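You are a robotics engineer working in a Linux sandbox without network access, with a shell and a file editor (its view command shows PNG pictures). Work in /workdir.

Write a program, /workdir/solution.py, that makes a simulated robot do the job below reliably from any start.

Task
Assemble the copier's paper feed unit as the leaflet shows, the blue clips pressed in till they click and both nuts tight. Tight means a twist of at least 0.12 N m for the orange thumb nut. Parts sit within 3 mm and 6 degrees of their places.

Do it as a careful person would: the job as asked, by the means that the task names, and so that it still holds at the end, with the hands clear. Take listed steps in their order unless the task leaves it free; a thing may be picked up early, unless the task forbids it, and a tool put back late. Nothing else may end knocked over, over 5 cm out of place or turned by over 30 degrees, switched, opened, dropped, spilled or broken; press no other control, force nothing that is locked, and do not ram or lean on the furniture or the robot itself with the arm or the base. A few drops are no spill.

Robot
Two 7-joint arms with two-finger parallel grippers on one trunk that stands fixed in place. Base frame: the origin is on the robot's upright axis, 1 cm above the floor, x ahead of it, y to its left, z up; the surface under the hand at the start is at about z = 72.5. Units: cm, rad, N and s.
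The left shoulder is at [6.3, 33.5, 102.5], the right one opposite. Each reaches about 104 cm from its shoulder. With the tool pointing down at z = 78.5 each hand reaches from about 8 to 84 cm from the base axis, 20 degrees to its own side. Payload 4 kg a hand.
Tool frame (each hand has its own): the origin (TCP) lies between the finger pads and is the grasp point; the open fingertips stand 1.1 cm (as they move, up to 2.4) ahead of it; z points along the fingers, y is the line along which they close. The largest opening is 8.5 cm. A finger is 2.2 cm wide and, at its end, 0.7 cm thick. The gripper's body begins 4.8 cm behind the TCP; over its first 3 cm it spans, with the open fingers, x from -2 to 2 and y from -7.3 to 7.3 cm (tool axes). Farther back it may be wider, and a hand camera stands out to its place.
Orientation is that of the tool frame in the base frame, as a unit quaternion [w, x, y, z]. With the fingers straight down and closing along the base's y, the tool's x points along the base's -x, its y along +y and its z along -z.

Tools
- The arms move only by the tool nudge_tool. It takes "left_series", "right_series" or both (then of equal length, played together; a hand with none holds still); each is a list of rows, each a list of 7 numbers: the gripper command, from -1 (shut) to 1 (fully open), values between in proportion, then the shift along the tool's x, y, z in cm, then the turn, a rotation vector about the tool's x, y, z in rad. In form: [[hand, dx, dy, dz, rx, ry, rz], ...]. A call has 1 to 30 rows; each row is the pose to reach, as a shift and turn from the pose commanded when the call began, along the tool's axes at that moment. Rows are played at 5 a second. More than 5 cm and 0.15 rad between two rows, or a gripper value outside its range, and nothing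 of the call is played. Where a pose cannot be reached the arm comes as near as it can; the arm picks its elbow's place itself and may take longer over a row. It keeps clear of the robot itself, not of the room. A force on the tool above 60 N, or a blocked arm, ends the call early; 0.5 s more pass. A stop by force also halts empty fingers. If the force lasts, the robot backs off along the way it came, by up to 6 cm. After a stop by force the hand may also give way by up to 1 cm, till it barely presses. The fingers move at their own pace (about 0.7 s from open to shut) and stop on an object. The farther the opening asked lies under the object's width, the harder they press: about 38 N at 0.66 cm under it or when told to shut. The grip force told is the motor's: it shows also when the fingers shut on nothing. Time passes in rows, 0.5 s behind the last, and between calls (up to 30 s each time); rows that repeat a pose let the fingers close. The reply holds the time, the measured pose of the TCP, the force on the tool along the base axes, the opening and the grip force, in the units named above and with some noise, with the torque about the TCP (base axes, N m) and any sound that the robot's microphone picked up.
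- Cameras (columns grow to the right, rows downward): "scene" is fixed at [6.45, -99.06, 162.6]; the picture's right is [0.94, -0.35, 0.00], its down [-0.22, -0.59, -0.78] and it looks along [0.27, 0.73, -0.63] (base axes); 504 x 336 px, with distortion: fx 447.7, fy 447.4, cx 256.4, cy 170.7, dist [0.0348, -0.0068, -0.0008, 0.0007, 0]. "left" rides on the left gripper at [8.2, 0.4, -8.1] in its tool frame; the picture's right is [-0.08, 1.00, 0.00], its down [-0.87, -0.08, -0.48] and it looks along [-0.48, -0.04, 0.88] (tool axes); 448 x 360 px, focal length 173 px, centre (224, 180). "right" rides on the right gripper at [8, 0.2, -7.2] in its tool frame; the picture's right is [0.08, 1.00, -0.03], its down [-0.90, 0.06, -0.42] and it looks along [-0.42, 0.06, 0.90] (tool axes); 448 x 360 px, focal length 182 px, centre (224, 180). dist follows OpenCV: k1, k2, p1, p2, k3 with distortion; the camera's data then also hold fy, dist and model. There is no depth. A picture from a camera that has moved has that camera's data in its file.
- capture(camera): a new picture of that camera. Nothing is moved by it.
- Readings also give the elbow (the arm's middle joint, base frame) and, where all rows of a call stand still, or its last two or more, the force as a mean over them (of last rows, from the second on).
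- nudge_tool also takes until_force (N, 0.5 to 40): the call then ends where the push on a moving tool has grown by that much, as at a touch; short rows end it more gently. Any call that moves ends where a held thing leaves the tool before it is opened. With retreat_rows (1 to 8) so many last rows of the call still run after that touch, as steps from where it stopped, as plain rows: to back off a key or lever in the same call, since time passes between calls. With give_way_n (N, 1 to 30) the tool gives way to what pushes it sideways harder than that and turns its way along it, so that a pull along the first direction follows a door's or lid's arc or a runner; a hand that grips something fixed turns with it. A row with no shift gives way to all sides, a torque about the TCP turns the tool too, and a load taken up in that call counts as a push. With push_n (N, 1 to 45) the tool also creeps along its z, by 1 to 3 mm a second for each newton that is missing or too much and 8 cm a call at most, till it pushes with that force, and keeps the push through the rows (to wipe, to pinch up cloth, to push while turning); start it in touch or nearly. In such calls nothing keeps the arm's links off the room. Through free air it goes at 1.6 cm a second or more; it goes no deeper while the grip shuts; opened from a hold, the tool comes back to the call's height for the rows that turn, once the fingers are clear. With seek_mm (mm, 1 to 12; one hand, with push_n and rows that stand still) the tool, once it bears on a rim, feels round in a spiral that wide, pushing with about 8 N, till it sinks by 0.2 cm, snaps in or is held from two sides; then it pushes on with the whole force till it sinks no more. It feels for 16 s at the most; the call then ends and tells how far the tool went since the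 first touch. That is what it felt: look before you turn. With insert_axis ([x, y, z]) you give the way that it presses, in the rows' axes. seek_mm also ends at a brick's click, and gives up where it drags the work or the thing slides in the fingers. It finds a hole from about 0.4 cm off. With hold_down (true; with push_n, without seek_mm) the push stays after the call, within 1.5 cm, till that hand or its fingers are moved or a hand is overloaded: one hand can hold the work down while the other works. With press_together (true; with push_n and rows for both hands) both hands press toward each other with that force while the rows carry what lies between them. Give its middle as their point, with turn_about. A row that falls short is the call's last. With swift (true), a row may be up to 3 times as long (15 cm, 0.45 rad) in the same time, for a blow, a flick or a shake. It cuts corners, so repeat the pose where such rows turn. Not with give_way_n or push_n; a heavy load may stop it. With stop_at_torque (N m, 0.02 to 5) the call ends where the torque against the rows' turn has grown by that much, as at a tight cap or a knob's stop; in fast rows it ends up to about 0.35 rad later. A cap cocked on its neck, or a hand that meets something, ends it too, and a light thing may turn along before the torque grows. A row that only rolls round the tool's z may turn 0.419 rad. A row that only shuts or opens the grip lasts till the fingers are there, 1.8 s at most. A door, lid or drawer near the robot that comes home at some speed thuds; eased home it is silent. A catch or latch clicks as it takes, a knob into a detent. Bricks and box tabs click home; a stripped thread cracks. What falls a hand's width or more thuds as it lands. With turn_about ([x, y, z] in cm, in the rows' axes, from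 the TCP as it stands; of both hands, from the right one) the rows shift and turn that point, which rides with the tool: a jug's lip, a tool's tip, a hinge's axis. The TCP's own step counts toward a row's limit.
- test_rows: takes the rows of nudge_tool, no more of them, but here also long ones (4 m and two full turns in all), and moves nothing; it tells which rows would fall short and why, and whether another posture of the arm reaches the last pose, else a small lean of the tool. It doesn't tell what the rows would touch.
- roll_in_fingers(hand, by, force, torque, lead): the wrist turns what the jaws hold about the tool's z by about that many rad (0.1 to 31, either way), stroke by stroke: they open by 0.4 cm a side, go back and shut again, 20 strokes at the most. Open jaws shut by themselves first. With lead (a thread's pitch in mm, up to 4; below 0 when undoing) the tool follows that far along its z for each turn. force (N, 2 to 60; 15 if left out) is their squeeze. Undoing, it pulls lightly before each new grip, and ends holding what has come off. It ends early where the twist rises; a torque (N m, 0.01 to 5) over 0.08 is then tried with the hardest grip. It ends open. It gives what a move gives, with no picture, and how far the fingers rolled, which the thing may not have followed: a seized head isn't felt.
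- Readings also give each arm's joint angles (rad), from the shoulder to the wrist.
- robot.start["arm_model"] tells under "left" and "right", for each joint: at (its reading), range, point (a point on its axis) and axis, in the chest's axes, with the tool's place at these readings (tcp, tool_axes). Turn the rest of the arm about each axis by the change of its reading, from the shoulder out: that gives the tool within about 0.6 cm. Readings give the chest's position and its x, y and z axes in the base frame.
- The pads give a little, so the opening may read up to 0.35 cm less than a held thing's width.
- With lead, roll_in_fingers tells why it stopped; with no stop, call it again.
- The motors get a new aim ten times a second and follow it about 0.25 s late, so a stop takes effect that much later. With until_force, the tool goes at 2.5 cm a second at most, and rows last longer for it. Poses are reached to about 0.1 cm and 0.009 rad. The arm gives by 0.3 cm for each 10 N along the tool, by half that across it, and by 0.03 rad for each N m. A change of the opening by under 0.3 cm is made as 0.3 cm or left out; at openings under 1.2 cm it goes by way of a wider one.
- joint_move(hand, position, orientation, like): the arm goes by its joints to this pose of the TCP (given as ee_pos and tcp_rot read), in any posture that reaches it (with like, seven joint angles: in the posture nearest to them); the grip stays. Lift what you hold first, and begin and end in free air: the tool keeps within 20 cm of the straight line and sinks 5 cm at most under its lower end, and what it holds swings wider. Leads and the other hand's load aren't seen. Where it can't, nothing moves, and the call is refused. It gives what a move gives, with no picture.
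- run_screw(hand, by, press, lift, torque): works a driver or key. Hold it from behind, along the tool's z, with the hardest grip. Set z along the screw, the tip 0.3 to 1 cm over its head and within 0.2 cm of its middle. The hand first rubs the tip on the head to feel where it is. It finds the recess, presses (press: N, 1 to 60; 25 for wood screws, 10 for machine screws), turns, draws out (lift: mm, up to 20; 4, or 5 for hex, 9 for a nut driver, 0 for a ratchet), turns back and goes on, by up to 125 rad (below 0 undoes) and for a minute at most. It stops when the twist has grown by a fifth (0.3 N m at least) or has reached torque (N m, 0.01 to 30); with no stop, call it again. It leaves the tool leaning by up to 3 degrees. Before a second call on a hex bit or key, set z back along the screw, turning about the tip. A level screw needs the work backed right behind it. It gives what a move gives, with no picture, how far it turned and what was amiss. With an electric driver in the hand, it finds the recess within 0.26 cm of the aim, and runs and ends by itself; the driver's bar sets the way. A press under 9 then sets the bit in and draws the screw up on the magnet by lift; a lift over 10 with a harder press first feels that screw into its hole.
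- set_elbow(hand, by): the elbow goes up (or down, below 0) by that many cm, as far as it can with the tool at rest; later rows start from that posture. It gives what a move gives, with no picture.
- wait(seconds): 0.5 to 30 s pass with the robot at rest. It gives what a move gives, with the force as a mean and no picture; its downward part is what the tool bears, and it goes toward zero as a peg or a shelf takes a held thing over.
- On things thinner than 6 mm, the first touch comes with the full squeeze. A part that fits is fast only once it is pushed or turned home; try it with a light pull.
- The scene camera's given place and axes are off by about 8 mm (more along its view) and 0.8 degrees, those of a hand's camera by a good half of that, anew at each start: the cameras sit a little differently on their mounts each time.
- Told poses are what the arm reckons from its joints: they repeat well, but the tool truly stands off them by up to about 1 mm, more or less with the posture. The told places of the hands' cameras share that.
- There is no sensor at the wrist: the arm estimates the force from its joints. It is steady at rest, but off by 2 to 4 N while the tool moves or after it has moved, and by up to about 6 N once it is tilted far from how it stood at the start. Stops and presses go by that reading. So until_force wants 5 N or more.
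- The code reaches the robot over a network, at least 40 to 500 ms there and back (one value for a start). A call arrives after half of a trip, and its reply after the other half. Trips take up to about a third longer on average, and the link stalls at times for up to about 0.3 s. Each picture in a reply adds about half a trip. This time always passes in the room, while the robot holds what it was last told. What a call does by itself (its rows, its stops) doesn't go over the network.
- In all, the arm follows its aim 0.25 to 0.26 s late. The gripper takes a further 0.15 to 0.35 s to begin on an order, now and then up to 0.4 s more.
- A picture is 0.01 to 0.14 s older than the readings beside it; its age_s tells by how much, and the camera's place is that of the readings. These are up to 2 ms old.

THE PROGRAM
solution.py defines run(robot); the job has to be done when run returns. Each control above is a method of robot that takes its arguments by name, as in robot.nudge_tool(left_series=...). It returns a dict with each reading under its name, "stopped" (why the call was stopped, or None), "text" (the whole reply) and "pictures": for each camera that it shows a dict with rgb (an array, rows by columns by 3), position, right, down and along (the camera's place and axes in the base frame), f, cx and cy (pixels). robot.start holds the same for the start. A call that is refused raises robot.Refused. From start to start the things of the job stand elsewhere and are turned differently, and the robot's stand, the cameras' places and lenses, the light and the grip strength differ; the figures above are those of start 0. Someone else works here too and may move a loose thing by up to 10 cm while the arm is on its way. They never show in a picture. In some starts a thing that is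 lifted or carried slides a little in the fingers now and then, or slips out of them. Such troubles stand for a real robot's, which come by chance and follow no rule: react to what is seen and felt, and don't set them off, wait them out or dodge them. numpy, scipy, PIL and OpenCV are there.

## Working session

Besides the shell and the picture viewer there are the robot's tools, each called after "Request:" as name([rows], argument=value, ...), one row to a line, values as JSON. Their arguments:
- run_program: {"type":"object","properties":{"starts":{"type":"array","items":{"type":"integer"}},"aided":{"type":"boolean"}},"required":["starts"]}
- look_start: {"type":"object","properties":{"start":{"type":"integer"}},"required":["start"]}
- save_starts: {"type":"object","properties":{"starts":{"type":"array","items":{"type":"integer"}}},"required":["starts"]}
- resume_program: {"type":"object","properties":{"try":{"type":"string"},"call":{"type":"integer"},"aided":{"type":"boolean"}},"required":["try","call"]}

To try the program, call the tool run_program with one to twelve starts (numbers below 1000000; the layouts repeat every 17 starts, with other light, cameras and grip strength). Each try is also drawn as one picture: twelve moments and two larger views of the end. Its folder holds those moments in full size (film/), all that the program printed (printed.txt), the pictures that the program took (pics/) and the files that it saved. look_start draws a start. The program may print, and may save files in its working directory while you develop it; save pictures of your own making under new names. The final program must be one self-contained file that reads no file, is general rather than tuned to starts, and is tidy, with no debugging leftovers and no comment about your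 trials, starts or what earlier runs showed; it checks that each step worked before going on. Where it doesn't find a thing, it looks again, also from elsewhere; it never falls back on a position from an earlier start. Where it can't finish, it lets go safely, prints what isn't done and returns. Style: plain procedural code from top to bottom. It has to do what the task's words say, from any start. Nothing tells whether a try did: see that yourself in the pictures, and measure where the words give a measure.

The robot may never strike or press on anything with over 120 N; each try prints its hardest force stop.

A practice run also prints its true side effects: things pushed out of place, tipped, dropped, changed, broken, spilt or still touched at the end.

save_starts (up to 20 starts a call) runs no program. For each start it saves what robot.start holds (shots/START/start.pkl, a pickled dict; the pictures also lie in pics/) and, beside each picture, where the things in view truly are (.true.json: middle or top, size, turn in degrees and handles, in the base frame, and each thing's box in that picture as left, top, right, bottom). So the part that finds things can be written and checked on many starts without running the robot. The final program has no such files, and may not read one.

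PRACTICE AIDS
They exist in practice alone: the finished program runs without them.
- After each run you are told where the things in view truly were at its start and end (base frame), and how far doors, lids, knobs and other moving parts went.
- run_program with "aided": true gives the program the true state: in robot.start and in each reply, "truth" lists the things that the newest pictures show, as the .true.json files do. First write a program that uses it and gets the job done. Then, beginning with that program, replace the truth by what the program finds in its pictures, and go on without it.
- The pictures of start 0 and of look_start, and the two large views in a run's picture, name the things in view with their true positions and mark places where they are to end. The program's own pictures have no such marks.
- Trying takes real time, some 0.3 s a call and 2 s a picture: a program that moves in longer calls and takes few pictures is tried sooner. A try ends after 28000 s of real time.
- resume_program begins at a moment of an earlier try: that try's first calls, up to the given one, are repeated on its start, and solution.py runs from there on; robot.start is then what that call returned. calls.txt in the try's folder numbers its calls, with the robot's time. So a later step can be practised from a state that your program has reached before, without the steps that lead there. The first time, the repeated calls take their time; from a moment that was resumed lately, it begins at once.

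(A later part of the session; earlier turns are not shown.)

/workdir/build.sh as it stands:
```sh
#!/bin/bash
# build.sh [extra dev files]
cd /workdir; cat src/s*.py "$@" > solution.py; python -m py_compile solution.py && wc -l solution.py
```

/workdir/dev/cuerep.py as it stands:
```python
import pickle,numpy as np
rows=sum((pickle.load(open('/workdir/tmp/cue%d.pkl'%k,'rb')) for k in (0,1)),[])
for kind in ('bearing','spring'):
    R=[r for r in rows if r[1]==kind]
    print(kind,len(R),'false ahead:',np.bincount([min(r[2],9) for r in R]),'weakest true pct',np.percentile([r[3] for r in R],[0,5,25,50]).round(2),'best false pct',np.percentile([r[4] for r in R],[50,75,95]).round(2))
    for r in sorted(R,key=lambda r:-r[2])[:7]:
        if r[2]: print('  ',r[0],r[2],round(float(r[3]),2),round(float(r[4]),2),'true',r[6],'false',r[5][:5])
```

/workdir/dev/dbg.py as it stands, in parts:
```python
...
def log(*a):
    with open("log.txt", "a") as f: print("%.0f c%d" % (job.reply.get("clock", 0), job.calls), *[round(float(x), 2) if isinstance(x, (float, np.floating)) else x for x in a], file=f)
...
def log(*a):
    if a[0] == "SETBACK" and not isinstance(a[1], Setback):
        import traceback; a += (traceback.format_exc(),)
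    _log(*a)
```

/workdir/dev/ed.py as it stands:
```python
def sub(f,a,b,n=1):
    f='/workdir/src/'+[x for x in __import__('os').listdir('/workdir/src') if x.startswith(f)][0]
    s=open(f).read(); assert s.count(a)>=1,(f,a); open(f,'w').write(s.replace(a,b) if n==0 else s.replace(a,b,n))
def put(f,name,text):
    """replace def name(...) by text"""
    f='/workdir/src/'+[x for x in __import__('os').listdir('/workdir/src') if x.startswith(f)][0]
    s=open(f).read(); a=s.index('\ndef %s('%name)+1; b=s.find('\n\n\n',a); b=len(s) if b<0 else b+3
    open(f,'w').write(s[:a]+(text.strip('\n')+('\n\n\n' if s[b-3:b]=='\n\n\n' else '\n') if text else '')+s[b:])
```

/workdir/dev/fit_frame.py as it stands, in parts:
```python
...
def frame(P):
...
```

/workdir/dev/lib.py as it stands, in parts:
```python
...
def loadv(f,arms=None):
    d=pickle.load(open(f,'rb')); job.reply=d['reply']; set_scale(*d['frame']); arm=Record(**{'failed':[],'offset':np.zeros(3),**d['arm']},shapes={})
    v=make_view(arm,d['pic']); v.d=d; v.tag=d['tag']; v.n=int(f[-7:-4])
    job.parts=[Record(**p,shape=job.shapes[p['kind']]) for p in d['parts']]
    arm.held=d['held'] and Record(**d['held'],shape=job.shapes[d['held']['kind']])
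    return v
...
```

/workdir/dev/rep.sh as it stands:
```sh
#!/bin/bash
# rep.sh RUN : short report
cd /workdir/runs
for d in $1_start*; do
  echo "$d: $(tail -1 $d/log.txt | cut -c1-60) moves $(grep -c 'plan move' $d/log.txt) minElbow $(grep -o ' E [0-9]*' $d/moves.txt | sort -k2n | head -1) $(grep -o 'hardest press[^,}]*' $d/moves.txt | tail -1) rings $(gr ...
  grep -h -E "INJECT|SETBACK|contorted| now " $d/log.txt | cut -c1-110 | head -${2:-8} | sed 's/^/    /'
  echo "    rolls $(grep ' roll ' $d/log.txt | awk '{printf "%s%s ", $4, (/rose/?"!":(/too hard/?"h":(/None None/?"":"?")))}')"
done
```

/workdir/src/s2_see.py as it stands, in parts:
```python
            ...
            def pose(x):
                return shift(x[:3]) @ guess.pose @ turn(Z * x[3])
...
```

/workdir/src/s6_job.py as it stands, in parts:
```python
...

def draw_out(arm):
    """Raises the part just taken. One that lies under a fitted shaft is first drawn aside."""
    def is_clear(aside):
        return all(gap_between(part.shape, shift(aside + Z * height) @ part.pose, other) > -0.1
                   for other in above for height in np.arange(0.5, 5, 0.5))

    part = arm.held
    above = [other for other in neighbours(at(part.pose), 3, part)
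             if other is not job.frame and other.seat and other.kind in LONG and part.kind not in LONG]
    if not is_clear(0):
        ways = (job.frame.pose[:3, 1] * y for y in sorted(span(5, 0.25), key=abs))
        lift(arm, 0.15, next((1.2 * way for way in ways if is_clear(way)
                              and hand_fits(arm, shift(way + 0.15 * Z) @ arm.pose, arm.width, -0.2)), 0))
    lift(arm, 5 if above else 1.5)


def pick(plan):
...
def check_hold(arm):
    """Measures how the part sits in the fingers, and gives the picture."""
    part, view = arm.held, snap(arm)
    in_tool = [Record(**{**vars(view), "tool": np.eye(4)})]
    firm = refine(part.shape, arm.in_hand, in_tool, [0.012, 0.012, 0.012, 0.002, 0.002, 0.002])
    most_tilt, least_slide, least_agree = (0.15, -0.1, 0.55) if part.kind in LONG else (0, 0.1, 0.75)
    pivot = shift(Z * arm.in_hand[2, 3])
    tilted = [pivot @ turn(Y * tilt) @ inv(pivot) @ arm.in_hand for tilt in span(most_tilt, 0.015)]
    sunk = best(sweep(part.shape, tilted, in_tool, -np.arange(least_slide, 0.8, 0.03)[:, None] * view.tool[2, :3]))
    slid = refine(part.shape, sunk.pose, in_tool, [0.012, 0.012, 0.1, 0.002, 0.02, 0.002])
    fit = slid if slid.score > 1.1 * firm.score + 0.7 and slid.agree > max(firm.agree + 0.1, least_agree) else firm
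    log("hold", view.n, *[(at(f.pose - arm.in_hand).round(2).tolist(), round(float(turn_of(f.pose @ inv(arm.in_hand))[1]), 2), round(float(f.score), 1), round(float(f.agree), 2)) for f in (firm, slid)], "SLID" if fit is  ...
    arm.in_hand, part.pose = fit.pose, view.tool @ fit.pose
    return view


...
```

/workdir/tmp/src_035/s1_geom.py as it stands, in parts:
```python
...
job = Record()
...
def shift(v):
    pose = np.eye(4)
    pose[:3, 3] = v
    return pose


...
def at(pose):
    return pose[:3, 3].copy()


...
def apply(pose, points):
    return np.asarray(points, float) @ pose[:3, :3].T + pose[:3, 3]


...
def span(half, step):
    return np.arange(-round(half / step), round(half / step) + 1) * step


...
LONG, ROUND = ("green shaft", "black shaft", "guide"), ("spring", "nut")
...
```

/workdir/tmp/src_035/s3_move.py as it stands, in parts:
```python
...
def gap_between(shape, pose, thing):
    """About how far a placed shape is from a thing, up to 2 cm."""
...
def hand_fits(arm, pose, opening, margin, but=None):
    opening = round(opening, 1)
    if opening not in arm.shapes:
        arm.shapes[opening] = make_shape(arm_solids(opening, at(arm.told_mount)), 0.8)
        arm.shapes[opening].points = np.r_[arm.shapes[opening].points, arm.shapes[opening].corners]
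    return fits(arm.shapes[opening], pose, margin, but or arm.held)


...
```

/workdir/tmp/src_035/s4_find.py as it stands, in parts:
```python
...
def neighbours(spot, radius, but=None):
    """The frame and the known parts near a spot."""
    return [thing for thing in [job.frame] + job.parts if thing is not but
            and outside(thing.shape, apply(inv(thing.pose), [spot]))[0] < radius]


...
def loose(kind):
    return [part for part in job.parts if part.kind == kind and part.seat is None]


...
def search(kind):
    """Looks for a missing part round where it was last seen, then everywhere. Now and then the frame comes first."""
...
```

```bash
cd /workdir; grep -n -E "SETBACK|INJECT|inspect clip|plan |found|lift|grip" runs/037_start420/log.txt | awk -F: '$1>120' | cut -c1-170 | head -60; grep -n heard runs/037_start420/moves.txt | cut -c1-200; grep -h " lift " runs/037_start42*/log.txt | grep -v "1.5 0" | head
```

```text
126:403 c317 inspect clip 84 ([14.07, -19.14, 0.07], 1, 96, 6.2, 0.64, 'T[0.0, 0.0, 0.1] t96')
127:403 c318 plan move clip right 1.7 [0.08  0.    3.001] [ 0.033  0.699 -0.    -0.474] [ 40.713 -29.55   76.671   0.98   -0.      0.      2.075]
129:411 c323 grip 1.73 1.7 36.8
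130:411 c323 lift 1.5 0.0
134:430 c336 inspect clip 88 ([26.06, -12.06, 0.93], 0, 0, 7.3, 0.68, 'T[0.0, 0.1, 0.0] t0')
135:430 c337 plan fit right [ 0.    -0.     2.443] [-0.    -0.     0.     1.381] [-0.     0.     0.     0.795]
137:440 c342 grip 1.73 1.7 38.7
138:440 c342 lift 1.5 0.0
139:444 c344 INJECT clip [ 5.533 -3.45   4.   ]
141:475 c375 found [[-27.4, -13.2, 0.6], [-17.5, -14.9, 0.6], [20.0, -14.8, 0.6]]
142:475 c375 SETBACK the clip slipped
144:480 c381 inspect clip 99 ([20.01, -14.81, 0.65], 1, 96, 7.1, 0.79, 'T[0.0, 0.1, 0.1] t96')
146:480 c382 plan move clip right 1.7 [-0.159  0.     2.883] [-0.716 -0.546  0.    -2.007] [ 40.175 -20.779  77.003   0.676   0.39   -0.     -1.018]
148:492 c387 grip 1.73 1.7 33.0
149:492 c387 lift 1.5 0.0
153:507 c400 inspect clip 103 ([1.04, -12.71, 0.93], 0, 0, 7.8, 0.71, 'T[-0.0, 0.0, 0.0] t0')
154:507 c401 plan fit right [ 0.    -0.     2.443] [ 0.    -0.     0.     0.743] [-0.     0.     0.     0.795]
156:516 c406 grip 1.73 1.7 38.3
157:516 c406 lift 1.5 0.0
169:544 c429 inspect clip 108 ([18.12, -14.0, 0.92], 0, 0, 6.7, 0.72, 'T[0.0, 0.0, 0.0] t0')
170:544 c430 plan fit right [-0.     0.     2.443] [ 0.   -0.    0.    1.67] [ 0.    -0.     0.     0.845]
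172:554 c435 grip 1.73 1.7 40.2
173:554 c435 lift 1.5 0.0
174:558 c437 INJECT clip [ 3.419 -0.232  4.   ]
176:589 c468 found [[-27.4, -13.2, 0.6], [-17.5, -14.9, 0.6], [3.6, -0.5, 1.5]]
177:589 c468 SETBACK the clip slipped
179:612 c474 inspect clip 119 ([3.53, -0.57, 1.5], 0, 0, 5.3, 0.64, 'T[-0.0, 0.0, 0.1] t0')
180:612 c474 SETBACK no hand can take the clip
182:630 c482 inspect clip 121 ([-17.54, -14.94, 0.65], 1, 96, 8.3, 0.71, 'T[0.0, 0.1, 0.1] t96')
183:630 c483 plan move clip left 2.89 [ 0.23  -0.     2.022] [ 0.    -0.     0.    -0.341] [43.351  8.696 76.809 -0.     0.     0.    -1.631]
185:638 c488 grip 2.88 2.89 43.1
186:638 c488 lift 1.5 0.0
190:652 c501 inspect clip 125 ([-9.98, -10.96, 0.65], 1, 96, 8.0, 0.78, 'T[-0.0, 0.1, 0.1] t96')
191:652 c502 plan move clip left 1.7 [-0.52  -0.     3.071] [-0.61   0.343  0.    -1.227] [43.465 11.155 77.208 -0.98   0.     0.     1.794]
193:661 c507 grip 1.76 1.7 35.2
194:661 c507 lift 1.5 0.0
198:681 c521 inspect clip 129 ([-9.92, -11.01, 0.93], 0, 0, 8.5, 0.78, 'T[0.0, 0.1, 0.0] t0')
199:681 c522 plan fit left [-0.     0.     2.443] [ 0.    -0.     0.     0.952] [-0.     0.     0.     1.146]
201:689 c527 grip 1.73 1.7 38.5
202:689 c527 lift 1.5 0.0
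212:716 c548 inspect clip 134 ([3.57, -0.57, 1.5], 0, 0, 5.1, 0.62, 'T[-0.0, 0.1, 0.1] t0')
213:716 c548 SETBACK no hand can take the clip
215:728 c555 inspect clip 136 ([3.57, -0.56, 1.5], 0, 0, 5.6, 0.67, 'T[-0.0, 0.1, 0.1] t0')
216:728 c555 SETBACK no hand can take the clip
218:743 c563 inspect clip 138 ([-27.38, -13.27, 0.65], 1, 96, 9.7, 0.86, 'T[-0.0, 0.0, 0.1] t96')
219:743 c564 plan move clip left 2.89 [-0.23   0.     2.022] [-0.    -0.     0.    -0.338] [42.856 16.704 76.809 -0.     0.     0.     1.146]
221:750 c569 grip 2.88 2.89 35.8
222:750 c569 lift 1.5 0.0
226:765 c582 inspect clip 142 ([-17.96, -12.02, 0.65], 1, 96, 8.8, 0.72, 'T[-0.0, 0.1, 0.1] t96')
227:765 c583 plan move clip left 1.7 [-0.206  0.     2.832] [-1.    -0.01   0.     1.932] [44.436 10.576 77.138 -0.589  0.34   0.    -1.238]
229:775 c588 grip 1.73 1.7 38.5
230:775 c588 lift 1.5 0.0
234:792 c602 inspect clip 146 ([-9.94, -11.04, 0.93], 0, 0, 8.2, 0.85, 'T[-0.0, 0.1, 0.0] t0')
235:797 c604 plan fit right [ 0.3   -0.     2.443] [-0.    -0.     0.     0.199] [ 0.    -0.     0.    -2.091]
237:801 c606 SETBACK the clip has moved
239:813 c614 inspect clip 149 ([-8.65, -11.34, 1.42], 3, 114, -4.0, 0.19, 'T[3.8, 4.1, -0.7] t96')
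240:813 c614 SETBACK the clip is not where it was
242:822 c622 inspect clip 151 ([3.56, -0.59, 1.5], 0, 0, 5.1, 0.66, 'T[-0.0, 0.1, 0.1] t0')
244:822 c622 SETBACK no hand can take the clip
246:836 c629 inspect clip 153 ([3.54, -0.58, 1.5], 0, 0, 5.7, 0.63, 'T[-0.0, 0.0, 0.1] t0')
238:420 534.6 r nudge 11 {'push_n': 38} [-9.18 -2.43  7.56] F [-9.0, -9.6, 37.6] w 1.73 38.0 q [0.4, 1.1, -0.8, 1.1, 0.7, 1.2, 0.4] E 123 {'heard': 'snap'}
308:538 702.7 l nudge 11 {'push_n': 38} [-9.2   2.32  7.65] F [-12.8, 6.4, 37.3] w 1.73 38.0 q [0.2, 0.9, -0.5, 1.3, 0.5, 1.0, 0.8] E 129 {'heard': 'snap'}
391:682 921.4 r nudge 2  [ 4.31 -3.64  8.41] F [2.0, 0.4, 1.1] w 2.92 0.1 q [0.5, 0.7, -0.0, 1.5, 0.0, 0.9, -2.2] E 134 {'heard': 'thud, thud'}
1432 c1034 lift 3 0.0
```

```bash
cd /workdir/dev && cat > t_.py <<'E'
from lib import *
held=loadv('/workdir/runs/036_start409/v116.pkl').arm
v=loadv('/workdir/runs/036_start409/v115.pkl'); arm=v.arm
F=inv(job.frame.pose)
part=min(loose('clip'),key=lambda p:norm(apply(F,at(p.pose))))
arm.held,arm.width,arm.in_hand=part,held.width,held.in_hand; arm.pose=part.pose@inv(arm.in_hand)
def lift(arm,h,aside=0.0): print('lift',h,F[:3,:3]@(aside+np.zeros(3)))
print(apply(F,at(part.pose)),apply(F,at(arm.pose)))
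b=[p for p in job.parts if p.kind=='black shaft'][0]
for y in (0,.25,.5,.75,1,1.25): print(y,[round(float(gap_between(part.shape,shift(job.frame.pose[:3,1]*y+Z*h)@part.pose,b)),2) for h in np.arange(.5,5,.5)])
draw_out(arm)
E
python t_.py
```

```text
[-3.365  4.249  1.488] [-2.853  5.287  3.734]
0 [0.08, -0.38, -0.66, -0.68, -0.58, -0.25, -0.12, 0.11, 0.39]
0.25 [0.17, -0.23, -0.51, -0.54, -0.43, -0.07, 0.11, 0.33, 0.46]
0.5 [0.24, -0.04, -0.28, -0.33, -0.21, 0.07, 0.27, 0.36, 0.58]
0.75 [0.36, 0.12, -0.05, -0.08, 0.02, 0.23, 0.41, 0.5, 0.68]
1 [0.42, 0.26, 0.2, 0.17, 0.2, 0.31, 0.56, 0.64, 0.76]
1.25 [0.62, 0.41, 0.32, 0.32, 0.36, 0.47, 0.64, 0.79, 0.95]Traceback (most recent call last):
  File "/workdir/dev/t_.py", line 11, in <module>
    draw_out(arm)
    ~~~~~~~~^^^^^
  File "/workdir/src/s6_job.py", line 29, in draw_out
    lift(arm, 0.15, next((1.2 * way for way in ways if is_clear(way)
    ~~~~^^^^^^^^^^^^^^^^^^^^^^^^^^^^^^^^^^^^^^^^^^^^^^^^^^^^^^^^^^^^
                          and hand_fits(arm, shift(way + 0.15 * Z) @ arm.pose, arm.width, -0.2)), 0))
                          ^^^^^^^^^^^^^^^^^^^^^^^^^^^^^^^^^^^^^^^^^^^^^^^^^^^^^^^^^^^^^^^^^^^^^^^^^^^
  File "/workdir/src/s6_job.py", line 14, in lift
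    if not glide(arm, shift(Z * height + aside) @ arm.pose, 0.5, until_force=9) and job.reply["stopped"]:
           ~~~~~^^^^^^^^^^^^^^^^^^^^^^^^^^^^^^^^^^^^^^^^^^^^^^^^^^^^^^^^^^^^^^^
  File "/workdir/src/s3_move.py", line 124, in glide
    return play(arm, path(arm, [goal], step), **options)
  File "/workdir/src/s3_move.py", line 103, in play
    job.reply = job.robot.nudge_tool(**series(arm, batch), **options)
                ^^^^^^^^^
AttributeError: 'types.SimpleNamespace' object has no attribute 'robot'. Did you mean: 'room'?
```

```bash
cd /workdir/dev && cat > e_.py <<'E'
from ed import *
put('s6','draw_out','''
def draw_out(arm):
    """Raises the part just taken. One that lies under a fitted shaft is first drawn aside."""
    def is_clear(way):
        return all(gap_between(part.shape, shift(way + Z * height) @ part.pose, other) > 0.1
                   for other in above for height in np.arange(1, 5, 0.5))

    part = arm.held
    above = [other for other in neighbours(at(part.pose), 3, part)
             if other is not job.frame and other.seat and other.kind in LONG and part.kind not in LONG]
    if not is_clear(0):
        ways = (job.frame.pose[:3, 1] * y for y in sorted(span(5, 0.25), key=abs))
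        lift(arm, 0.15, next((way for way in ways if is_clear(way)
                              and hand_fits(arm, shift(way + 0.15 * Z) @ arm.pose, arm.width, -0.2)), 0))
    lift(arm, 5 if above else 1.5)
''')
E
python e_.py; sed -i 's/^draw_out(arm)/import lib; lib.lift=lift; draw_out(arm)/' t_.py; python t_.py | tail -2; cd ..; ./build.sh dev/dbg.py
```

```text
lift 0.15 [0. 1. 0.]
lift 5 [0. 0. 0.]
1798 solution.py
```

Request:
run_program(starts=[421,430,431,432,433,434,435,436], aided=true)

```text
start 421: the program ran to its end; ended at 1241 s after 607 calls; force stops 0; side effects: none; picture: runs/038_start421/film.png
truly, at the start (base frame, cm): pad spring middle [60.3, 6.2, 75.2], turned -45.0 degrees; cork separation pad middle [57.1, -3.8, 75.7], turned -96.0 degrees; white bearing middle [55.0, 18.9, 75.5], turned -65.0 degrees; white bearing middle [56.2, 11.6, 75.5], turned -169.0 degrees; white bearing middle [74.8, -9.7, 75.5], turned 20.0 degrees; white bearing middle [67.8, -34.6, 75.5], turned 120.0 degrees; green pick roller shaft middle [79.1, 22.1, 77.3], turned 84.0 degrees; black transport roller shaft middle [73.5, -27.4, 77.3], turned -96.0 degrees; paper guide middle [72.0, 21.1, 76.1], turned -96.0 degrees; blue bearing clip middle [55.7, 30.0, 75.3], turned 177.0 degrees; blue bearing clip middle [82.0, -0.3, 75.3], turned -172.0 degrees; blue bearing clip middle [68.6, -25.6, 75.3], turned -28.0 degrees; blue bearing clip middle [60.1, -25.5, 75.6], turned 2.0 degrees; orange thumb nut middle [49.5, -12.9, 75.4], turned 172.0 degrees; orange thumb nut middle [59.9, -15.0, 75.4], turned 93.0 degrees; feed unit frame middle [67.6, -1.3, 77.8], turned -96.0 degrees
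truly, at the end (base frame, cm): cork separation pad middle [65.5, -1.0, 76.6], turned -97.0 degrees; white bearing middle [66.5, 7.8, 77.7], turned -97.0 degrees; white bearing middle [70.9, 7.2, 77.7], turned -97.0 degrees; white bearing middle [64.5, -9.7, 77.7], turned -97.0 degrees; white bearing middle [68.9, -10.2, 77.7], turned 83.0 degrees; green pick roller shaft middle [65.4, -1.4, 78.2], turned -97.0 degrees; black transport roller shaft middle [69.8, -1.9, 78.2], turned -97.0 degrees; paper guide middle [67.7, -1.2, 80.2], turned -97.0 degrees; blue bearing clip middle [66.5, 7.8, 79.5], turned -97.0 degrees; blue bearing clip middle [64.4, -9.7, 79.5], turned 83.0 degrees; blue bearing clip middle [70.9, 7.2, 79.5], turned 83.0 degrees; blue bearing clip middle [68.9, -10.3, 79.5], turned -96.0 degrees; orange thumb nut middle [66.9, -7.5, 80.7], turned 56.0 degrees; orange thumb nut middle [68.4, 5.0, 80.7], turned -28.0 degrees
Setback: the clip slipped.
The feed unit is assembled.

start 430: the program ran to its end; ended at 1297 s after 687 calls; force stops 0; side effects: none; picture: runs/038_start430/film.png
truly, at the start (base frame, cm): pad spring middle [37.2, 17.1, 75.1], turned 10.0 degrees; cork separation pad middle [35.7, 6.8, 75.6], turned -88.0 degrees; white bearing middle [55.1, 19.1, 75.4], turned -178.0 degrees; white bearing middle [31.8, 3.6, 75.4], turned 140.0 degrees; white bearing middle [32.0, -16.6, 75.4], turned -78.0 degrees; white bearing middle [54.8, 8.1, 75.4], turned -123.0 degrees; green pick roller shaft middle [54.4, 36.6, 77.2], turned 92.0 degrees; black transport roller shaft middle [56.0, -15.0, 77.2], turned -88.0 degrees; paper guide middle [45.1, 33.4, 75.6], turned 80.0 degrees; blue bearing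 clip middle [26.3, 31.2, 74.8], turned -124.0 degrees; blue bearing clip middle [31.0, 27.5, 75.2], turned 85.0 degrees; blue bearing clip middle [30.1, 18.2, 75.2], turned 164.0 degrees; blue bearing clip middle [38.7, 0.2, 75.2], turned -91.0 degrees; orange thumb nut middle [48.7, -22.6, 75.2], turned -165.0 degrees; orange thumb nut middle [38.2, -9.1, 75.2], turned -7.0 degrees; feed unit frame middle [46.1, 11.0, 77.7], turned -88.0 degrees
truly, at the end (base frame, cm): cork separation pad middle [43.8, 10.9, 76.5], turned -88.0 degrees; white bearing middle [48.0, 20.2, 77.7], turned -88.0 degrees; white bearing middle [48.8, 2.0, 77.7], turned -88.0 degrees; white bearing middle [43.4, 20.0, 77.7], turned -88.0 degrees; green pick roller shaft middle [43.8, 10.4, 78.1], turned -87.0 degrees; black transport roller shaft middle [48.4, 10.7, 78.1], turned -88.0 degrees; paper guide middle [46.2, 11.0, 80.3], turned 92.0 degrees; blue bearing clip middle [44.2, 1.8, 79.5], turned -87.0 degrees; blue bearing clip middle [48.1, 20.2, 79.5], turned 92.0 degrees; blue bearing clip middle [43.4, 20.0, 79.5], turned -88.0 degrees; blue bearing clip middle [48.8, 1.9, 79.5], turned 93.0 degrees; orange thumb nut middle [46.4, 4.4, 80.8], turned 135.0 degrees; orange thumb nut middle [45.9, 17.5, 80.8], turned -80.0 degrees
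Setback: the fingers missed the guide.
The feed unit is assembled.

start 431: the program ran to its end; ended at 1646 s after 820 calls; force stops 0; side effects: none; picture: runs/038_start431/film.png
truly, at the start (base frame, cm): pad spring middle [43.9, -6.6, 75.1], turned 97.0 degrees; cork separation pad middle [44.5, -15.1, 75.6], turned -96.0 degrees; white bearing middle [35.5, -10.7, 74.8], turned 73.0 degrees; white bearing middle [76.1, 13.6, 74.8], turned 169.0 degrees; white bearing middle [37.0, -34.0, 75.4], turned -94.0 degrees; white bearing middle [43.4, -25.6, 75.4], turned 69.0 degrees; green pick roller shaft middle [68.0, 12.6, 77.3], turned 84.0 degrees; black transport roller shaft middle [62.2, -40.3, 77.3], turned -96.0 degrees; paper guide middle [60.7, 10.1, 76.0], turned 99.0 degrees; blue bearing clip middle [68.6, -4.6, 75.2], turned 96.0 degrees; blue bearing clip middle [72.4, 4.6, 75.2], turned -169.0 degrees; blue bearing clip middle [68.6, -17.8, 75.2], turned 128.0 degrees; blue bearing clip middle [41.3, -12.8, 75.2], turned 21.0 degrees; orange thumb nut middle [37.7, -29.3, 75.2], turned 37.0 degrees; orange thumb nut middle [67.1, -23.5, 75.2], turned -159.0 degrees; feed unit frame middle [55.8, -12.4, 77.8], turned -96.0 degrees
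truly, at the end (base frame, cm): cork separation pad middle [53.5, -12.1, 76.6], turned -96.0 degrees; white bearing middle [54.6, -2.8, 77.8], turned 83.0 degrees; green pick roller shaft middle [53.4, -12.6, 78.3], turned -97.0 degrees; black transport roller shaft middle [58.2, -13.0, 78.3], turned -96.0 degrees; paper guide middle [55.9, -12.4, 80.4], turned 83.0 degrees; blue bearing clip middle [52.4, -21.5, 79.7], turned -96.0 degrees; blue bearing clip middle [54.5, -2.7, 79.7], turned 83.0 degrees; blue bearing clip middle [57.1, -22.0, 79.7], turned 84.0 degrees; blue bearing clip middle [59.3, -3.3, 79.7], turned 84.0 degrees; orange thumb nut middle [55.1, -19.1, 81.0], turned 146.0 degrees; orange thumb nut middle [56.6, -5.7, 81.0], turned -49.0 degrees
Setback: the black shaft did not go in.
Setback: the clip slipped.
Setback: the clip slipped.
The feed unit is assembled.

start 432: the program ran to its end; ended at 1221 s after 656 calls; force stops 0; side effects: none; picture: runs/038_start432/film.png
truly, at the start (base frame, cm): pad spring middle [37.2, -6.5, 75.1], turned 131.0 degrees; cork separation pad middle [38.1, -0.7, 75.6], turned -95.0 degrees; white bearing middle [31.8, 27.2, 74.9], turned -149.0 degrees; white bearing middle [30.4, 16.8, 74.9], turned 6.0 degrees; white bearing middle [33.0, -16.8, 75.4], turned -120.0 degrees; white bearing middle [47.0, -31.8, 75.4], turned -43.0 degrees; green pick roller shaft middle [59.4, 25.8, 77.2], turned -95.0 degrees; black transport roller shaft middle [55.2, -23.8, 77.2], turned -95.0 degrees; paper guide middle [52.4, 24.7, 76.0], turned -95.0 degrees; blue bearing clip middle [67.6, 29.1, 74.7], turned -6.0 degrees; blue bearing clip middle [56.7, 3.7, 75.2], turned -35.0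 degrees; blue bearing clip middle [47.8, 17.9, 75.2], turned -57.0 degrees; blue bearing clip middle [33.0, 12.7, 75.2], turned -170.0 degrees; orange thumb nut middle [55.6, -0.1, 75.3], turned 37.0 degrees; orange thumb nut middle [58.0, -12.0, 75.3], turned 112.0 degrees; feed unit frame middle [48.6, 2.2, 77.7], turned -95.0 degrees
truly, at the end (base frame, cm): cork separation pad middle [46.4, 2.4, 76.5], turned -95.0 degrees; white bearing middle [51.6, 10.8, 77.6], turned -94.0 degrees; white bearing middle [47.1, 11.1, 77.6], turned 85.0 degrees; white bearing middle [45.7, -6.4, 77.6], turned -95.0 degrees; white bearing middle [50.1, -6.8, 77.6], turned -95.0 degrees; green pick roller shaft middle [46.4, 1.9, 78.1], turned -95.0 degrees; black transport roller shaft middle [50.8, 1.6, 78.1], turned -95.0 degrees; paper guide middle [48.6, 2.2, 80.2], turned -95.0 degrees; blue bearing clip middle [45.6, -6.4, 79.5], turned 86.0 degrees; blue bearing clip middle [50.1, -6.8, 79.5], turned 85.0 degrees; blue bearing clip middle [47.1, 11.1, 79.5], turned 85.0 degrees; blue bearing clip middle [51.6, 10.8, 79.5], turned 85.0 degrees; orange thumb nut middle [49.1, 8.5, 80.7], turned -58.0 degrees; orange thumb nut middle [48.1, -4.1, 80.7], turned 10.0 degrees
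The feed unit is assembled.

start 433: the program ran to its end; ended at 1222 s after 682 calls; force stops 0; side effects: none; picture: runs/038_start433/film.png
truly, at the start (base frame, cm): pad spring middle [42.0, -2.4, 74.5], turned 62.0 degrees; cork separation pad middle [39.3, -6.8, 75.0], turned -85.0 degrees; white bearing middle [29.8, 8.4, 74.2], turned 92.0 degrees; white bearing middle [29.7, 0.7, 74.1], turned -35.0 degrees; white bearing middle [41.6, -24.8, 74.8], turned -112.0 degrees; white bearing middle [51.2, -23.1, 74.8], turned 129.0 degrees; green pick roller shaft middle [56.5, 23.7, 76.6], turned 95.0 degrees; black transport roller shaft middle [60.6, -27.5, 76.6], turned -85.0 degrees; paper guide middle [49.6, 21.3, 75.3], turned -85.0 degrees; blue bearing clip middle [32.8, 6.8, 74.6], turned 148.0 degrees; blue bearing clip middle [31.3, 16.1, 74.6], turned -61.0 degrees; blue bearing clip middle [38.4, -25.9, 74.6], turned 10.0 degrees; blue bearing clip middle [60.9, -9.7, 74.6], turned -164.0 degrees; orange thumb nut middle [56.6, -35.4, 74.6], turned -9.0 degrees; orange thumb nut middle [33.3, -4.0, 74.6], turned 86.0 degrees; feed unit frame middle [49.5, -2.2, 77.1], turned -85.0 degrees
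truly, at the end (base frame, cm): cork separation pad middle [47.2, -2.4, 75.9], turned -85.0 degrees; white bearing middle [46.5, 6.7, 77.1], turned 95.0 degrees; white bearing middle [52.4, -11.1, 77.1], turned -85.0 degrees; green pick roller shaft middle [47.2, -2.8, 77.5], turned -86.0 degrees; black transport roller shaft middle [51.8, -2.5, 77.5], turned -86.0 degrees; paper guide middle [49.5, -2.3, 79.6], turned -85.0 degrees; blue bearing clip middle [52.5, -11.1, 78.9], turned 95.0 degrees; blue bearing clip middle [51.0, 7.0, 78.9], turned 94.0 degrees; blue bearing clip middle [46.5, 6.6, 78.9], turned -85.0 degrees; blue bearing clip middle [47.9, -11.5, 78.9], turned 95.0 degrees; orange thumb nut middle [48.9, 4.2, 80.2], turned 130.0 degrees; orange thumb nut middle [50.0, -8.7, 80.2], turned -43.0 degrees
The feed unit is assembled.

start 434: the program ran to its end; ended at 1484 s after 680 calls; force stops 0; side effects: none; picture: runs/038_start434/film.png
truly, at the start (base frame, cm): pad spring middle [34.1, 6.8, 73.7], turned -101.0 degrees; cork separation pad middle [34.6, -7.9, 74.1], turned -93.0 degrees; white bearing middle [28.8, -1.5, 74.0], turned -157.0 degrees; white bearing middle [32.0, 12.4, 74.0], turned 129.0 degrees; white bearing middle [44.0, -42.0, 74.0], turned -35.0 degrees; white bearing middle [58.0, -12.0, 74.0], turned 169.0 degrees; green pick roller shaft middle [55.4, 19.2, 75.7], turned 87.0 degrees; black transport roller shaft middle [52.4, -30.7, 75.7], turned -93.0 degrees; paper guide middle [48.2, 18.8, 74.5], turned 98.0 degrees; blue bearing clip middle [30.8, -16.9, 73.8], turned -176.0 degrees; blue bearing clip middle [30.6, 20.8, 73.8], turned 65.0 degrees; blue bearing clip middle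 [28.7, 2.7, 73.8], turned -119.0 degrees; blue bearing clip middle [26.2, -14.9, 73.3], turned 162.0 degrees; orange thumb nut middle [56.6, -0.1, 73.8], turned -8.0 degrees; orange thumb nut middle [46.4, -21.4, 73.8], turned -14.0 degrees; feed unit leaflet middle [72.1, -6.4, 85.8], turned -93.0 degrees
truly, at the end (base frame, cm): white bearing middle [43.3, 4.1, 76.2], turned -93.0 degrees; white bearing middle [47.8, 3.9, 76.2], turned 87.0 degrees; white bearing middle [46.9, -13.8, 76.2], turned 87.0 degrees; green pick roller shaft middle [42.9, -5.2, 76.7], turned -93.0 degrees; black transport roller shaft middle [47.3, -5.4, 76.7], turned -93.0 degrees; paper guide middle [45.2, -4.9, 78.7], turned 87.0 degrees; blue bearing clip middle [42.4, -13.6, 78.0], turned 87.0 degrees; blue bearing clip middle [46.9, -13.8, 78.0], turned 87.0 degrees; blue bearing clip middle [47.8, 3.9, 78.0], turned 87.0 degrees; blue bearing clip middle [43.3, 4.1, 78.0], turned -93.0 degrees; orange thumb nut middle [45.4, 1.5, 79.2], turned -74.0 degrees; orange thumb nut middle [44.8, -11.2, 79.2], turned -77.0 degrees
Setback: the fingers missed the spring.
The feed unit is assembled.

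start 435: the program ran to its end; ended at 1278 s after 704 calls; force stops 0; side effects: none; picture: runs/038_start435/film.png
truly, at the start (base frame, cm): pad spring middle [50.1, 8.5, 75.1], turned 94.0 degrees; cork separation pad middle [49.2, -4.2, 75.6], turned -84.0 degrees; white bearing middle [41.7, 20.9, 75.4], turned -127.0 degrees; white bearing middle [41.2, 13.3, 75.4], turned 167.0 degrees; white bearing middle [72.9, -11.6, 75.4], turned 109.0 degrees; white bearing middle [46.5, -19.5, 75.4], turned 129.0 degrees; green pick roller shaft middle [65.9, 26.9, 77.2], turned -84.0 degrees; black transport roller shaft middle [71.0, -24.5, 77.2], turned -84.0 degrees; paper guide middle [58.0, 23.0, 76.0], turned 112.0 degrees; blue bearing clip middle [44.8, 1.6, 75.2], turned 48.0 degrees; blue bearing clip middle [42.8, 9.6, 75.2], turned 135.0 degrees; blue bearing clip middle [73.7, -0.8, 75.2], turned 75.0 degrees; blue bearing clip middle [43.6, -28.1, 74.7], turned -175.0 degrees; orange thumb nut middle [67.8, -11.3, 75.2], turned 34.0 degrees; orange thumb nut middle [68.9, 6.6, 75.2], turned -93.0 degrees; feed unit frame middle [59.3, 0.7, 77.7], turned -84.0 degrees
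truly, at the end (base frame, cm): cork separation pad middle [57.0, 0.5, 76.5], turned -84.0 degrees; white bearing middle [56.1, 9.6, 77.7], turned 96.0 degrees; green pick roller shaft middle [57.1, 0.0, 78.2], turned -84.0 degrees; black transport roller shaft middle [61.6, 0.5, 78.2], turned -84.0 degrees; paper guide middle [59.4, 0.6, 80.3], turned 96.0 degrees; blue bearing clip middle [57.9, -8.7, 79.6], turned -84.0 degrees; blue bearing clip middle [62.5, -8.2, 79.6], turned -84.0 degrees; blue bearing clip middle [60.7, 10.0, 79.6], turned -84.0 degrees; blue bearing clip middle [56.1, 9.5, 79.6], turned -84.0 degrees; orange thumb nut middle [60.0, -5.9, 80.8], turned -16.0 degrees; orange thumb nut middle [58.7, 7.2, 80.8], turned -131.0 degrees
Setback: the fingers missed the clip.
The feed unit is assembled.

start 436: the program ran to its end; ended at 1275 s after 636 calls; force stops 0; side effects: none; picture: runs/038_start436/film.png
truly, at the start (base frame, cm): pad spring middle [38.5, 3.4, 74.4], turned -156.0 degrees; cork separation pad middle [38.7, -7.3, 74.9], turned -90.0 degrees; white bearing middle [32.2, -6.9, 74.7], turned -172.0 degrees; white bearing middle [37.2, 25.4, 74.7], turned 42.0 degrees; white bearing middle [58.7, -11.4, 74.7], turned -95.0 degrees; white bearing middle [62.0, -16.9, 74.7], turned -68.0 degrees; green pick roller shaft middle [58.6, 21.8, 76.5], turned -90.0 degrees; black transport roller shaft middle [58.2, -29.9, 76.5], turned -90.0 degrees; paper guide middle [50.3, 21.8, 75.1], turned -116.0 degrees; blue bearing clip middle [36.9, -13.1, 74.5], turned 25.0 degrees; blue bearing clip middle [34.3, 1.8, 74.5], turned -106.0 degrees; blue bearing clip middle [57.9, -2.0, 74.5], turned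 28.0 degrees; blue bearing clip middle [31.7, -28.1, 74.5], turned 137.0 degrees; orange thumb nut middle [36.2, -19.5, 74.6], turned 87.0 degrees; orange thumb nut middle [49.1, -24.8, 74.6], turned 92.0 degrees; feed unit frame middle [49.3, -3.5, 77.1], turned -90.0 degrees
truly, at the end (base frame, cm): green pick roller shaft middle [47.0, -4.0, 77.5], turned -90.0 degrees; black transport roller shaft middle [51.6, -4.1, 77.5], turned -90.0 degrees; paper guide middle [49.3, -3.6, 79.6], turned -91.0 degrees; blue bearing clip middle [47.0, 5.6, 78.9], turned 90.0 degrees; blue bearing clip middle [51.7, 5.6, 78.9], turned 90.0 degrees; blue bearing clip middle [47.0, -12.7, 78.9], turned 90.0 degrees; blue bearing clip middle [51.6, -12.8, 78.9], turned 90.0 degrees; orange thumb nut middle [49.4, 3.0, 80.2], turned 18.0 degrees; orange thumb nut middle [49.3, -10.1, 80.2], turned 14.0 degrees
The feed unit is assembled.
```

```bash
cd /workdir; cp -r src tmp/src_038; dev/rep.sh 038; grep -n -B32 -A22 "did not go in" runs/038_start431/log.txt | cut -c1-200 | grep -v " ring 0.[12]"
```

```text
038_start421: 1241 c607 END [] moves 6 minElbow  E 105  rings 3 slid 0
    8 c5 contorted left [ 2.026 -0.428  2.189  1.686  0.365  1.222  0.082]
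    14 c6 now [-0.4    0.305  0.005  1.665 -0.005  1.169  0.405] [44.43 49.19 99.44] None
    649 c429 SETBACK the clip slipped
    rolls 17.1 32.81 33.0! 33.39! 16.93 32.46 33.0! 33.04! 
038_start430: 1296 c687 END [] moves 7 minElbow  E 103  rings 13 slid 0
    810 c572 SETBACK the fingers missed the guide
    rolls 14.14 26.7 31.87! 31.89! 14.66 27.23 31.94! 31.96! 
038_start431: 1646 c820 END [] moves 11 minElbow  E 103  rings 21 slid 0
    470 c325 SETBACK the black shaft did not go in
    908 c602 SETBACK the clip slipped
    990 c653 SETBACK the clip slipped
    rolls 14.66 27.23 39.79 41.45! 41.47! 14.14 29.84 41.4! 41.73! 
038_start432: 1221 c656 END [] moves 8 minElbow  E 113  rings 1 slid 0
    rolls 14.31 30.02 39.03! 39.06! 14.49 30.19 39.18! 39.2! 
038_start433: 1222 c682 END [] moves 9 minElbow  E 100  rings 5 slid 1
    rolls 15.18 30.89 33.63! 33.65! 14.14 29.84 35.64! 35.66! 
038_start434: 1484 c680 END [] moves 7 minElbow  E 93  rings 2 slid 0
    165 c117 SETBACK the fingers missed the spring
    rolls 14.66 27.23 39.79 44.5! 44.7! 14.66 27.23 39.79 44.63! 44.65! 
038_start435: 1278 c704 END [] moves 9 minElbow  E 101  rings 19 slid 0
    576 c426 SETBACK the fingers missed the clip
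    rolls 14.31 26.88 31.59! 31.62! 14.31 30.02 31.68! 31.85! 
038_start436: 1275 c636 END [] moves 6 minElbow  E 104  rings 7 slid 0
    rolls 14.66 30.37 42.94 45.26! 45.45! 14.15 29.86 45.13! 45.17! 
98-387 c279 sits green shaft 76 [-0.018 -0.07  -0.04 ] 16.64 0.67 T[-0.0, -0.0, 0.0] t9
99-387 c279 == black shaft cpu 60
100-396 c286 inspect black shaft 78 ([26.58, 9.37, 2.81], 0, 0, 13.0, 0.67, 'T[0.0, -0.0, 0.0] t9')
101-396 c287 plan fit right [0.992 0.    1.455] [-0.    -0.     0.     1.592] [-0.     0.     0.     1.099]
102-401 c289 hover 79 [-0.018  0.002 -0.001] 0.77 1.3
103-407 c292 grip 0.76 0.79 49.3
104-411 c295 hold 80 ([0.02, 0.01, 0.0], 0.0, 10.6, 0.75) ([0.03, 0.0, 0.28], 0.06, 13.1, 0.81)  T[-0.0, 0.0, -0.3] t11
105-411 c295 frame [-0.016  0.015  0.011 -0.     0.    -0.001] [0.892]
106-413 c297 hold 81 ([0.01, 0.0, -0.0], 0.0, 11.3, 0.75) ([0.01, 0.01, 0.11], 0.02, 12.1, 0.73)  T[0.0, 0.0, -0.3] t11
107-413 c297 frame [-0.019 -0.025  0.013 -0.     0.    -0.001] [0.883]
108-416 c299 lowered [ 0.037 -0.064  0.724]
109-419 c300 ring 0.06 [ 0.087 -0.024  0.694] [-2.  -1.9  3.2]
115-435 c306 ring 0.34 [ 0.197 -0.024  0.654] [-2.7 -1.5  3.7]
116-438 c308 lowered [0.027 0.056 0.594]
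117-441 c311 hold 82 ([0.0, 0.0, 0.0], -0.0, 11.0, 0.73) ([0.0, 0.01, 0.12], 0.02, 11.3, 0.77)  T[0.0, 0.0, -0.4] t10
118-441 c311 frame [-0.018  0.032 -0.003 -0.     0.    -0.001] [0.85]
119-442 c313 hold 83 ([0.0, 0.0, 0.0], -0.0, 10.7, 0.75) ([0.01, 0.0, 0.27], 0.05, 13.5, 0.8)  T[-0.0, 0.0, -0.4] t10
120-442 c313 frame [-0.033  0.031  0.003  0.     0.    -0.001] [0.864]
121-446 c315 lowered [0.047 0.019 0.656]
122-449 c316 ring 0.06 [0.027 0.039 0.606] [-0.7  0.7  3.9]
128-465 c322 ring 0.34 [ 0.227 -0.031  0.546] [-5.7 -1.8  6.7]
129-468 c324 lowered [0.097 0.069 0.386]
130:470 c325 SETBACK the black shaft did not go in
131-475 c328 hold 84 ([0.01, -0.0, 0.01], -0.0, 7.6, 0.7) ([0.0, -0.0, 0.19], 0.01, 9.1, 0.73)  T[0.1, 0.0, -0.3] t10
132-478 c330 lowered [0.066 0.057 0.633]
133-480 c331 lowered [0.086 0.057 0.613]
134-484 c334 == black shaft cpu 62
135-490 c340 inspect black shaft 86 ([26.58, 9.37, 2.81], 0, 0, 12.7, 0.65, 'T[0.0, -0.0, 0.0] t9')
136-490 c341 plan fit right [0.992 0.    1.455] [ 0.     0.    -0.     1.592] [ 0.    -0.     0.     1.099]
137-494 c343 hover 87 [-0.015  0.007  0.   ] 0.78 1.37
138-500 c346 grip 0.76 0.79 49.1
139-504 c349 hold 88 ([0.02, 0.01, -0.0], 0.0, 13.6, 0.84) ([0.01, 0.0, -0.0], 0.0, 14.0, 0.84)  T[-0.0, -0.0, -0.0] t9
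140-504 c349 frame [-0.002  0.012  0.025  0.     0.    -0.001] [0.875]
141-506 c351 hold 89 ([0.0, 0.0, -0.0], 0.0, 13.6, 0.76) ([0.0, 0.0, -0.01], 0.0, 13.7, 0.77)  T[-0.0, -0.0, 0.0] t9
142-506 c351 frame [-0.016  0.035  0.007 -0.     0.    -0.001] [0.857]
143-510 c353 lowered [ 0.062  0.041 -0.008]
144-515 c356 sits black shaft 90 [0.015 0.031 0.043] 14.64 0.8 T[0.1, 0.1, 0.0] t9
145-515 c356 == clip cpu 64
146-526 c363 inspect clip 92 ([-18.67, 14.59, 0.67], 1, 96, 7.8, 0.53, 'T[0.1, -0.0, 0.1] t96')
147-526 c364 plan move clip left 2.98 [-0.236  0.     2.114] [ 0.052 -0.245  0.    -0.692] [45.919  8.105 77.253 -0.25   0.     0.     1.142]
148-529 c366 hover 93 [ 0.01  -0.006 -0.   ] 0.74 0.72
149-534 c369 grip 2.95 2.98 43.0
150-539 c372 hold 94 ([0.03, 0.0, 0.02], -0.0, 6.9, 0.66) ([-0.05, 0.0, 0.23], 0.0, 7.0, 0.79)  T[-0.0, -0.0, 0.0] t96
151-543 c374 lowered [0.009 0.057 0.199]
152-546 c376 == clip cpu 65
```

```bash
cd /workdir && cat > dev/t_.py <<'E'
import re,glob
n=0
for f in sorted(glob.glob('/workdir/runs/03[1-8]*/log.txt')):
    kind=None
    for l in open(f):
        m=re.search(r'== (.*) cpu',l)
        if m: kind=m[1]
        m=re.search(r' hold (\d+) (\(.*?\)) (\(.*?\)) (.*)',l)
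        if m and kind in('green shaft','black shaft','guide'):
            a,b=eval(m[2]),eval(m[3]); n+=1
            if b[2]>1.1*a[2]+.7: print(f[14:-8],kind[:5],a[2:],b,m[4])
print(n)
E
python dev/t_.py | cut -c1-150
```

```text
035_start400 guide (3.1, 0.42) ([0.0, -0.0, 0.2], -0.01, 4.2, 0.4)  T[-0.0, -0.2, -0.1] t61
035_start401 guide (4.3, 0.46) ([-0.01, -0.06, 0.24], -0.0, 6.6, 0.47)  T[0.1, 0.2, 0.1] t64
035_start402 guide (7.4, 0.36) ([0.0, 0.01, 0.04], 0.09, 9.7, 0.42)  T[-0.1, 0.1, 0.0] t97
035_start403 guide (7.7, 0.45) ([-0.0, -0.02, -0.01], -0.12, 9.3, 0.47)  T[0.2, 0.1, 0.1] t96
035_start404 guide (0.8, 0.52) ([0.05, 0.0, 0.3], -0.17, 3.7, 0.28)  T[0.1, 0.2, 0.2] t99
036_start413 black (12.0, 0.67) ([-0.03, -0.01, 0.08], 0.01, 15.5, 0.69)  T[-0.0, -0.1, -0.0] t44
036_start414 green (-0.9, 0.25) ([0.01, -0.01, 0.09], -0.14, 4.9, 0.37)  T[0.1, 0.1, -0.9] t9
036_start414 green (-2.3, 0.27) ([-0.0, -0.0, 0.59], -0.09, 7.5, 0.45)  T[0.2, 0.1, -1.0] t9
036_start414 green (-0.8, 0.23) ([-0.01, 0.01, 0.65], -0.13, 5.4, 0.43)  T[0.1, 0.2, -1.0] t9
036_start414 green (-0.8, 0.31) ([0.0, -0.01, 0.65], -0.1, 8.1, 0.42)  T[0.1, 0.2, -0.9] t9
036_start414 green (-2.9, 0.28) ([0.01, -0.03, 0.11], -0.16, 2.6, 0.43)  T[0.1, 0.0, -1.0] t9
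038_start431 green (9.0, 0.51) ([-0.01, 0.01, -0.11], 0.01, 11.1, 0.58)  T[0.1, -0.0, 0.1] t9
038_start431 black (10.6, 0.75) ([0.03, 0.0, 0.28], 0.06, 13.1, 0.81)  T[-0.0, 0.0, -0.3] t11
038_start431 black (10.7, 0.75) ([0.01, 0.0, 0.27], 0.05, 13.5, 0.8)  T[-0.0, 0.0, -0.4] t10
038_start431 black (7.6, 0.7) ([0.0, -0.0, 0.19], 0.01, 9.1, 0.73)  T[0.1, 0.0, -0.3] t10
038_start432 guide (12.7, 0.82) ([0.01, 0.0, -0.02], 0.01, 14.9, 0.81)  T[-0.0, -0.0, 0.1] t0
211
```

```bash
cd /workdir/dev && cat > e_.py <<'E'
from ed import *
sub('s6','''    most_tilt, least_slide, least_agree = (0.15, -0.1, 0.55) if part.kind in LONG else (0, 0.1, 0.75)
''','''    if part.kind in LONG:
        tilts, slides, least_agree = span(0.15, 0.015), np.arange(-0.1, 1.2, 0.03), max(firm.agree, 0.55)
    else:
        tilts, slides, least_agree = [0], np.arange(0.1, 0.8, 0.03), max(firm.agree + 0.1, 0.75)
''')
sub('s6','for tilt in span(most_tilt, 0.015)]','for tilt in tilts]')
sub('s6','-np.arange(least_slide, 0.8, 0.03)[:, None]','-slides[:, None]')
sub('s6','slid.agree > max(firm.agree + 0.1, least_agree) else','slid.agree > least_agree else')
E
python e_.py; cd ..; ./build.sh dev/dbg.py
```

```text
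1801 solution.py
```

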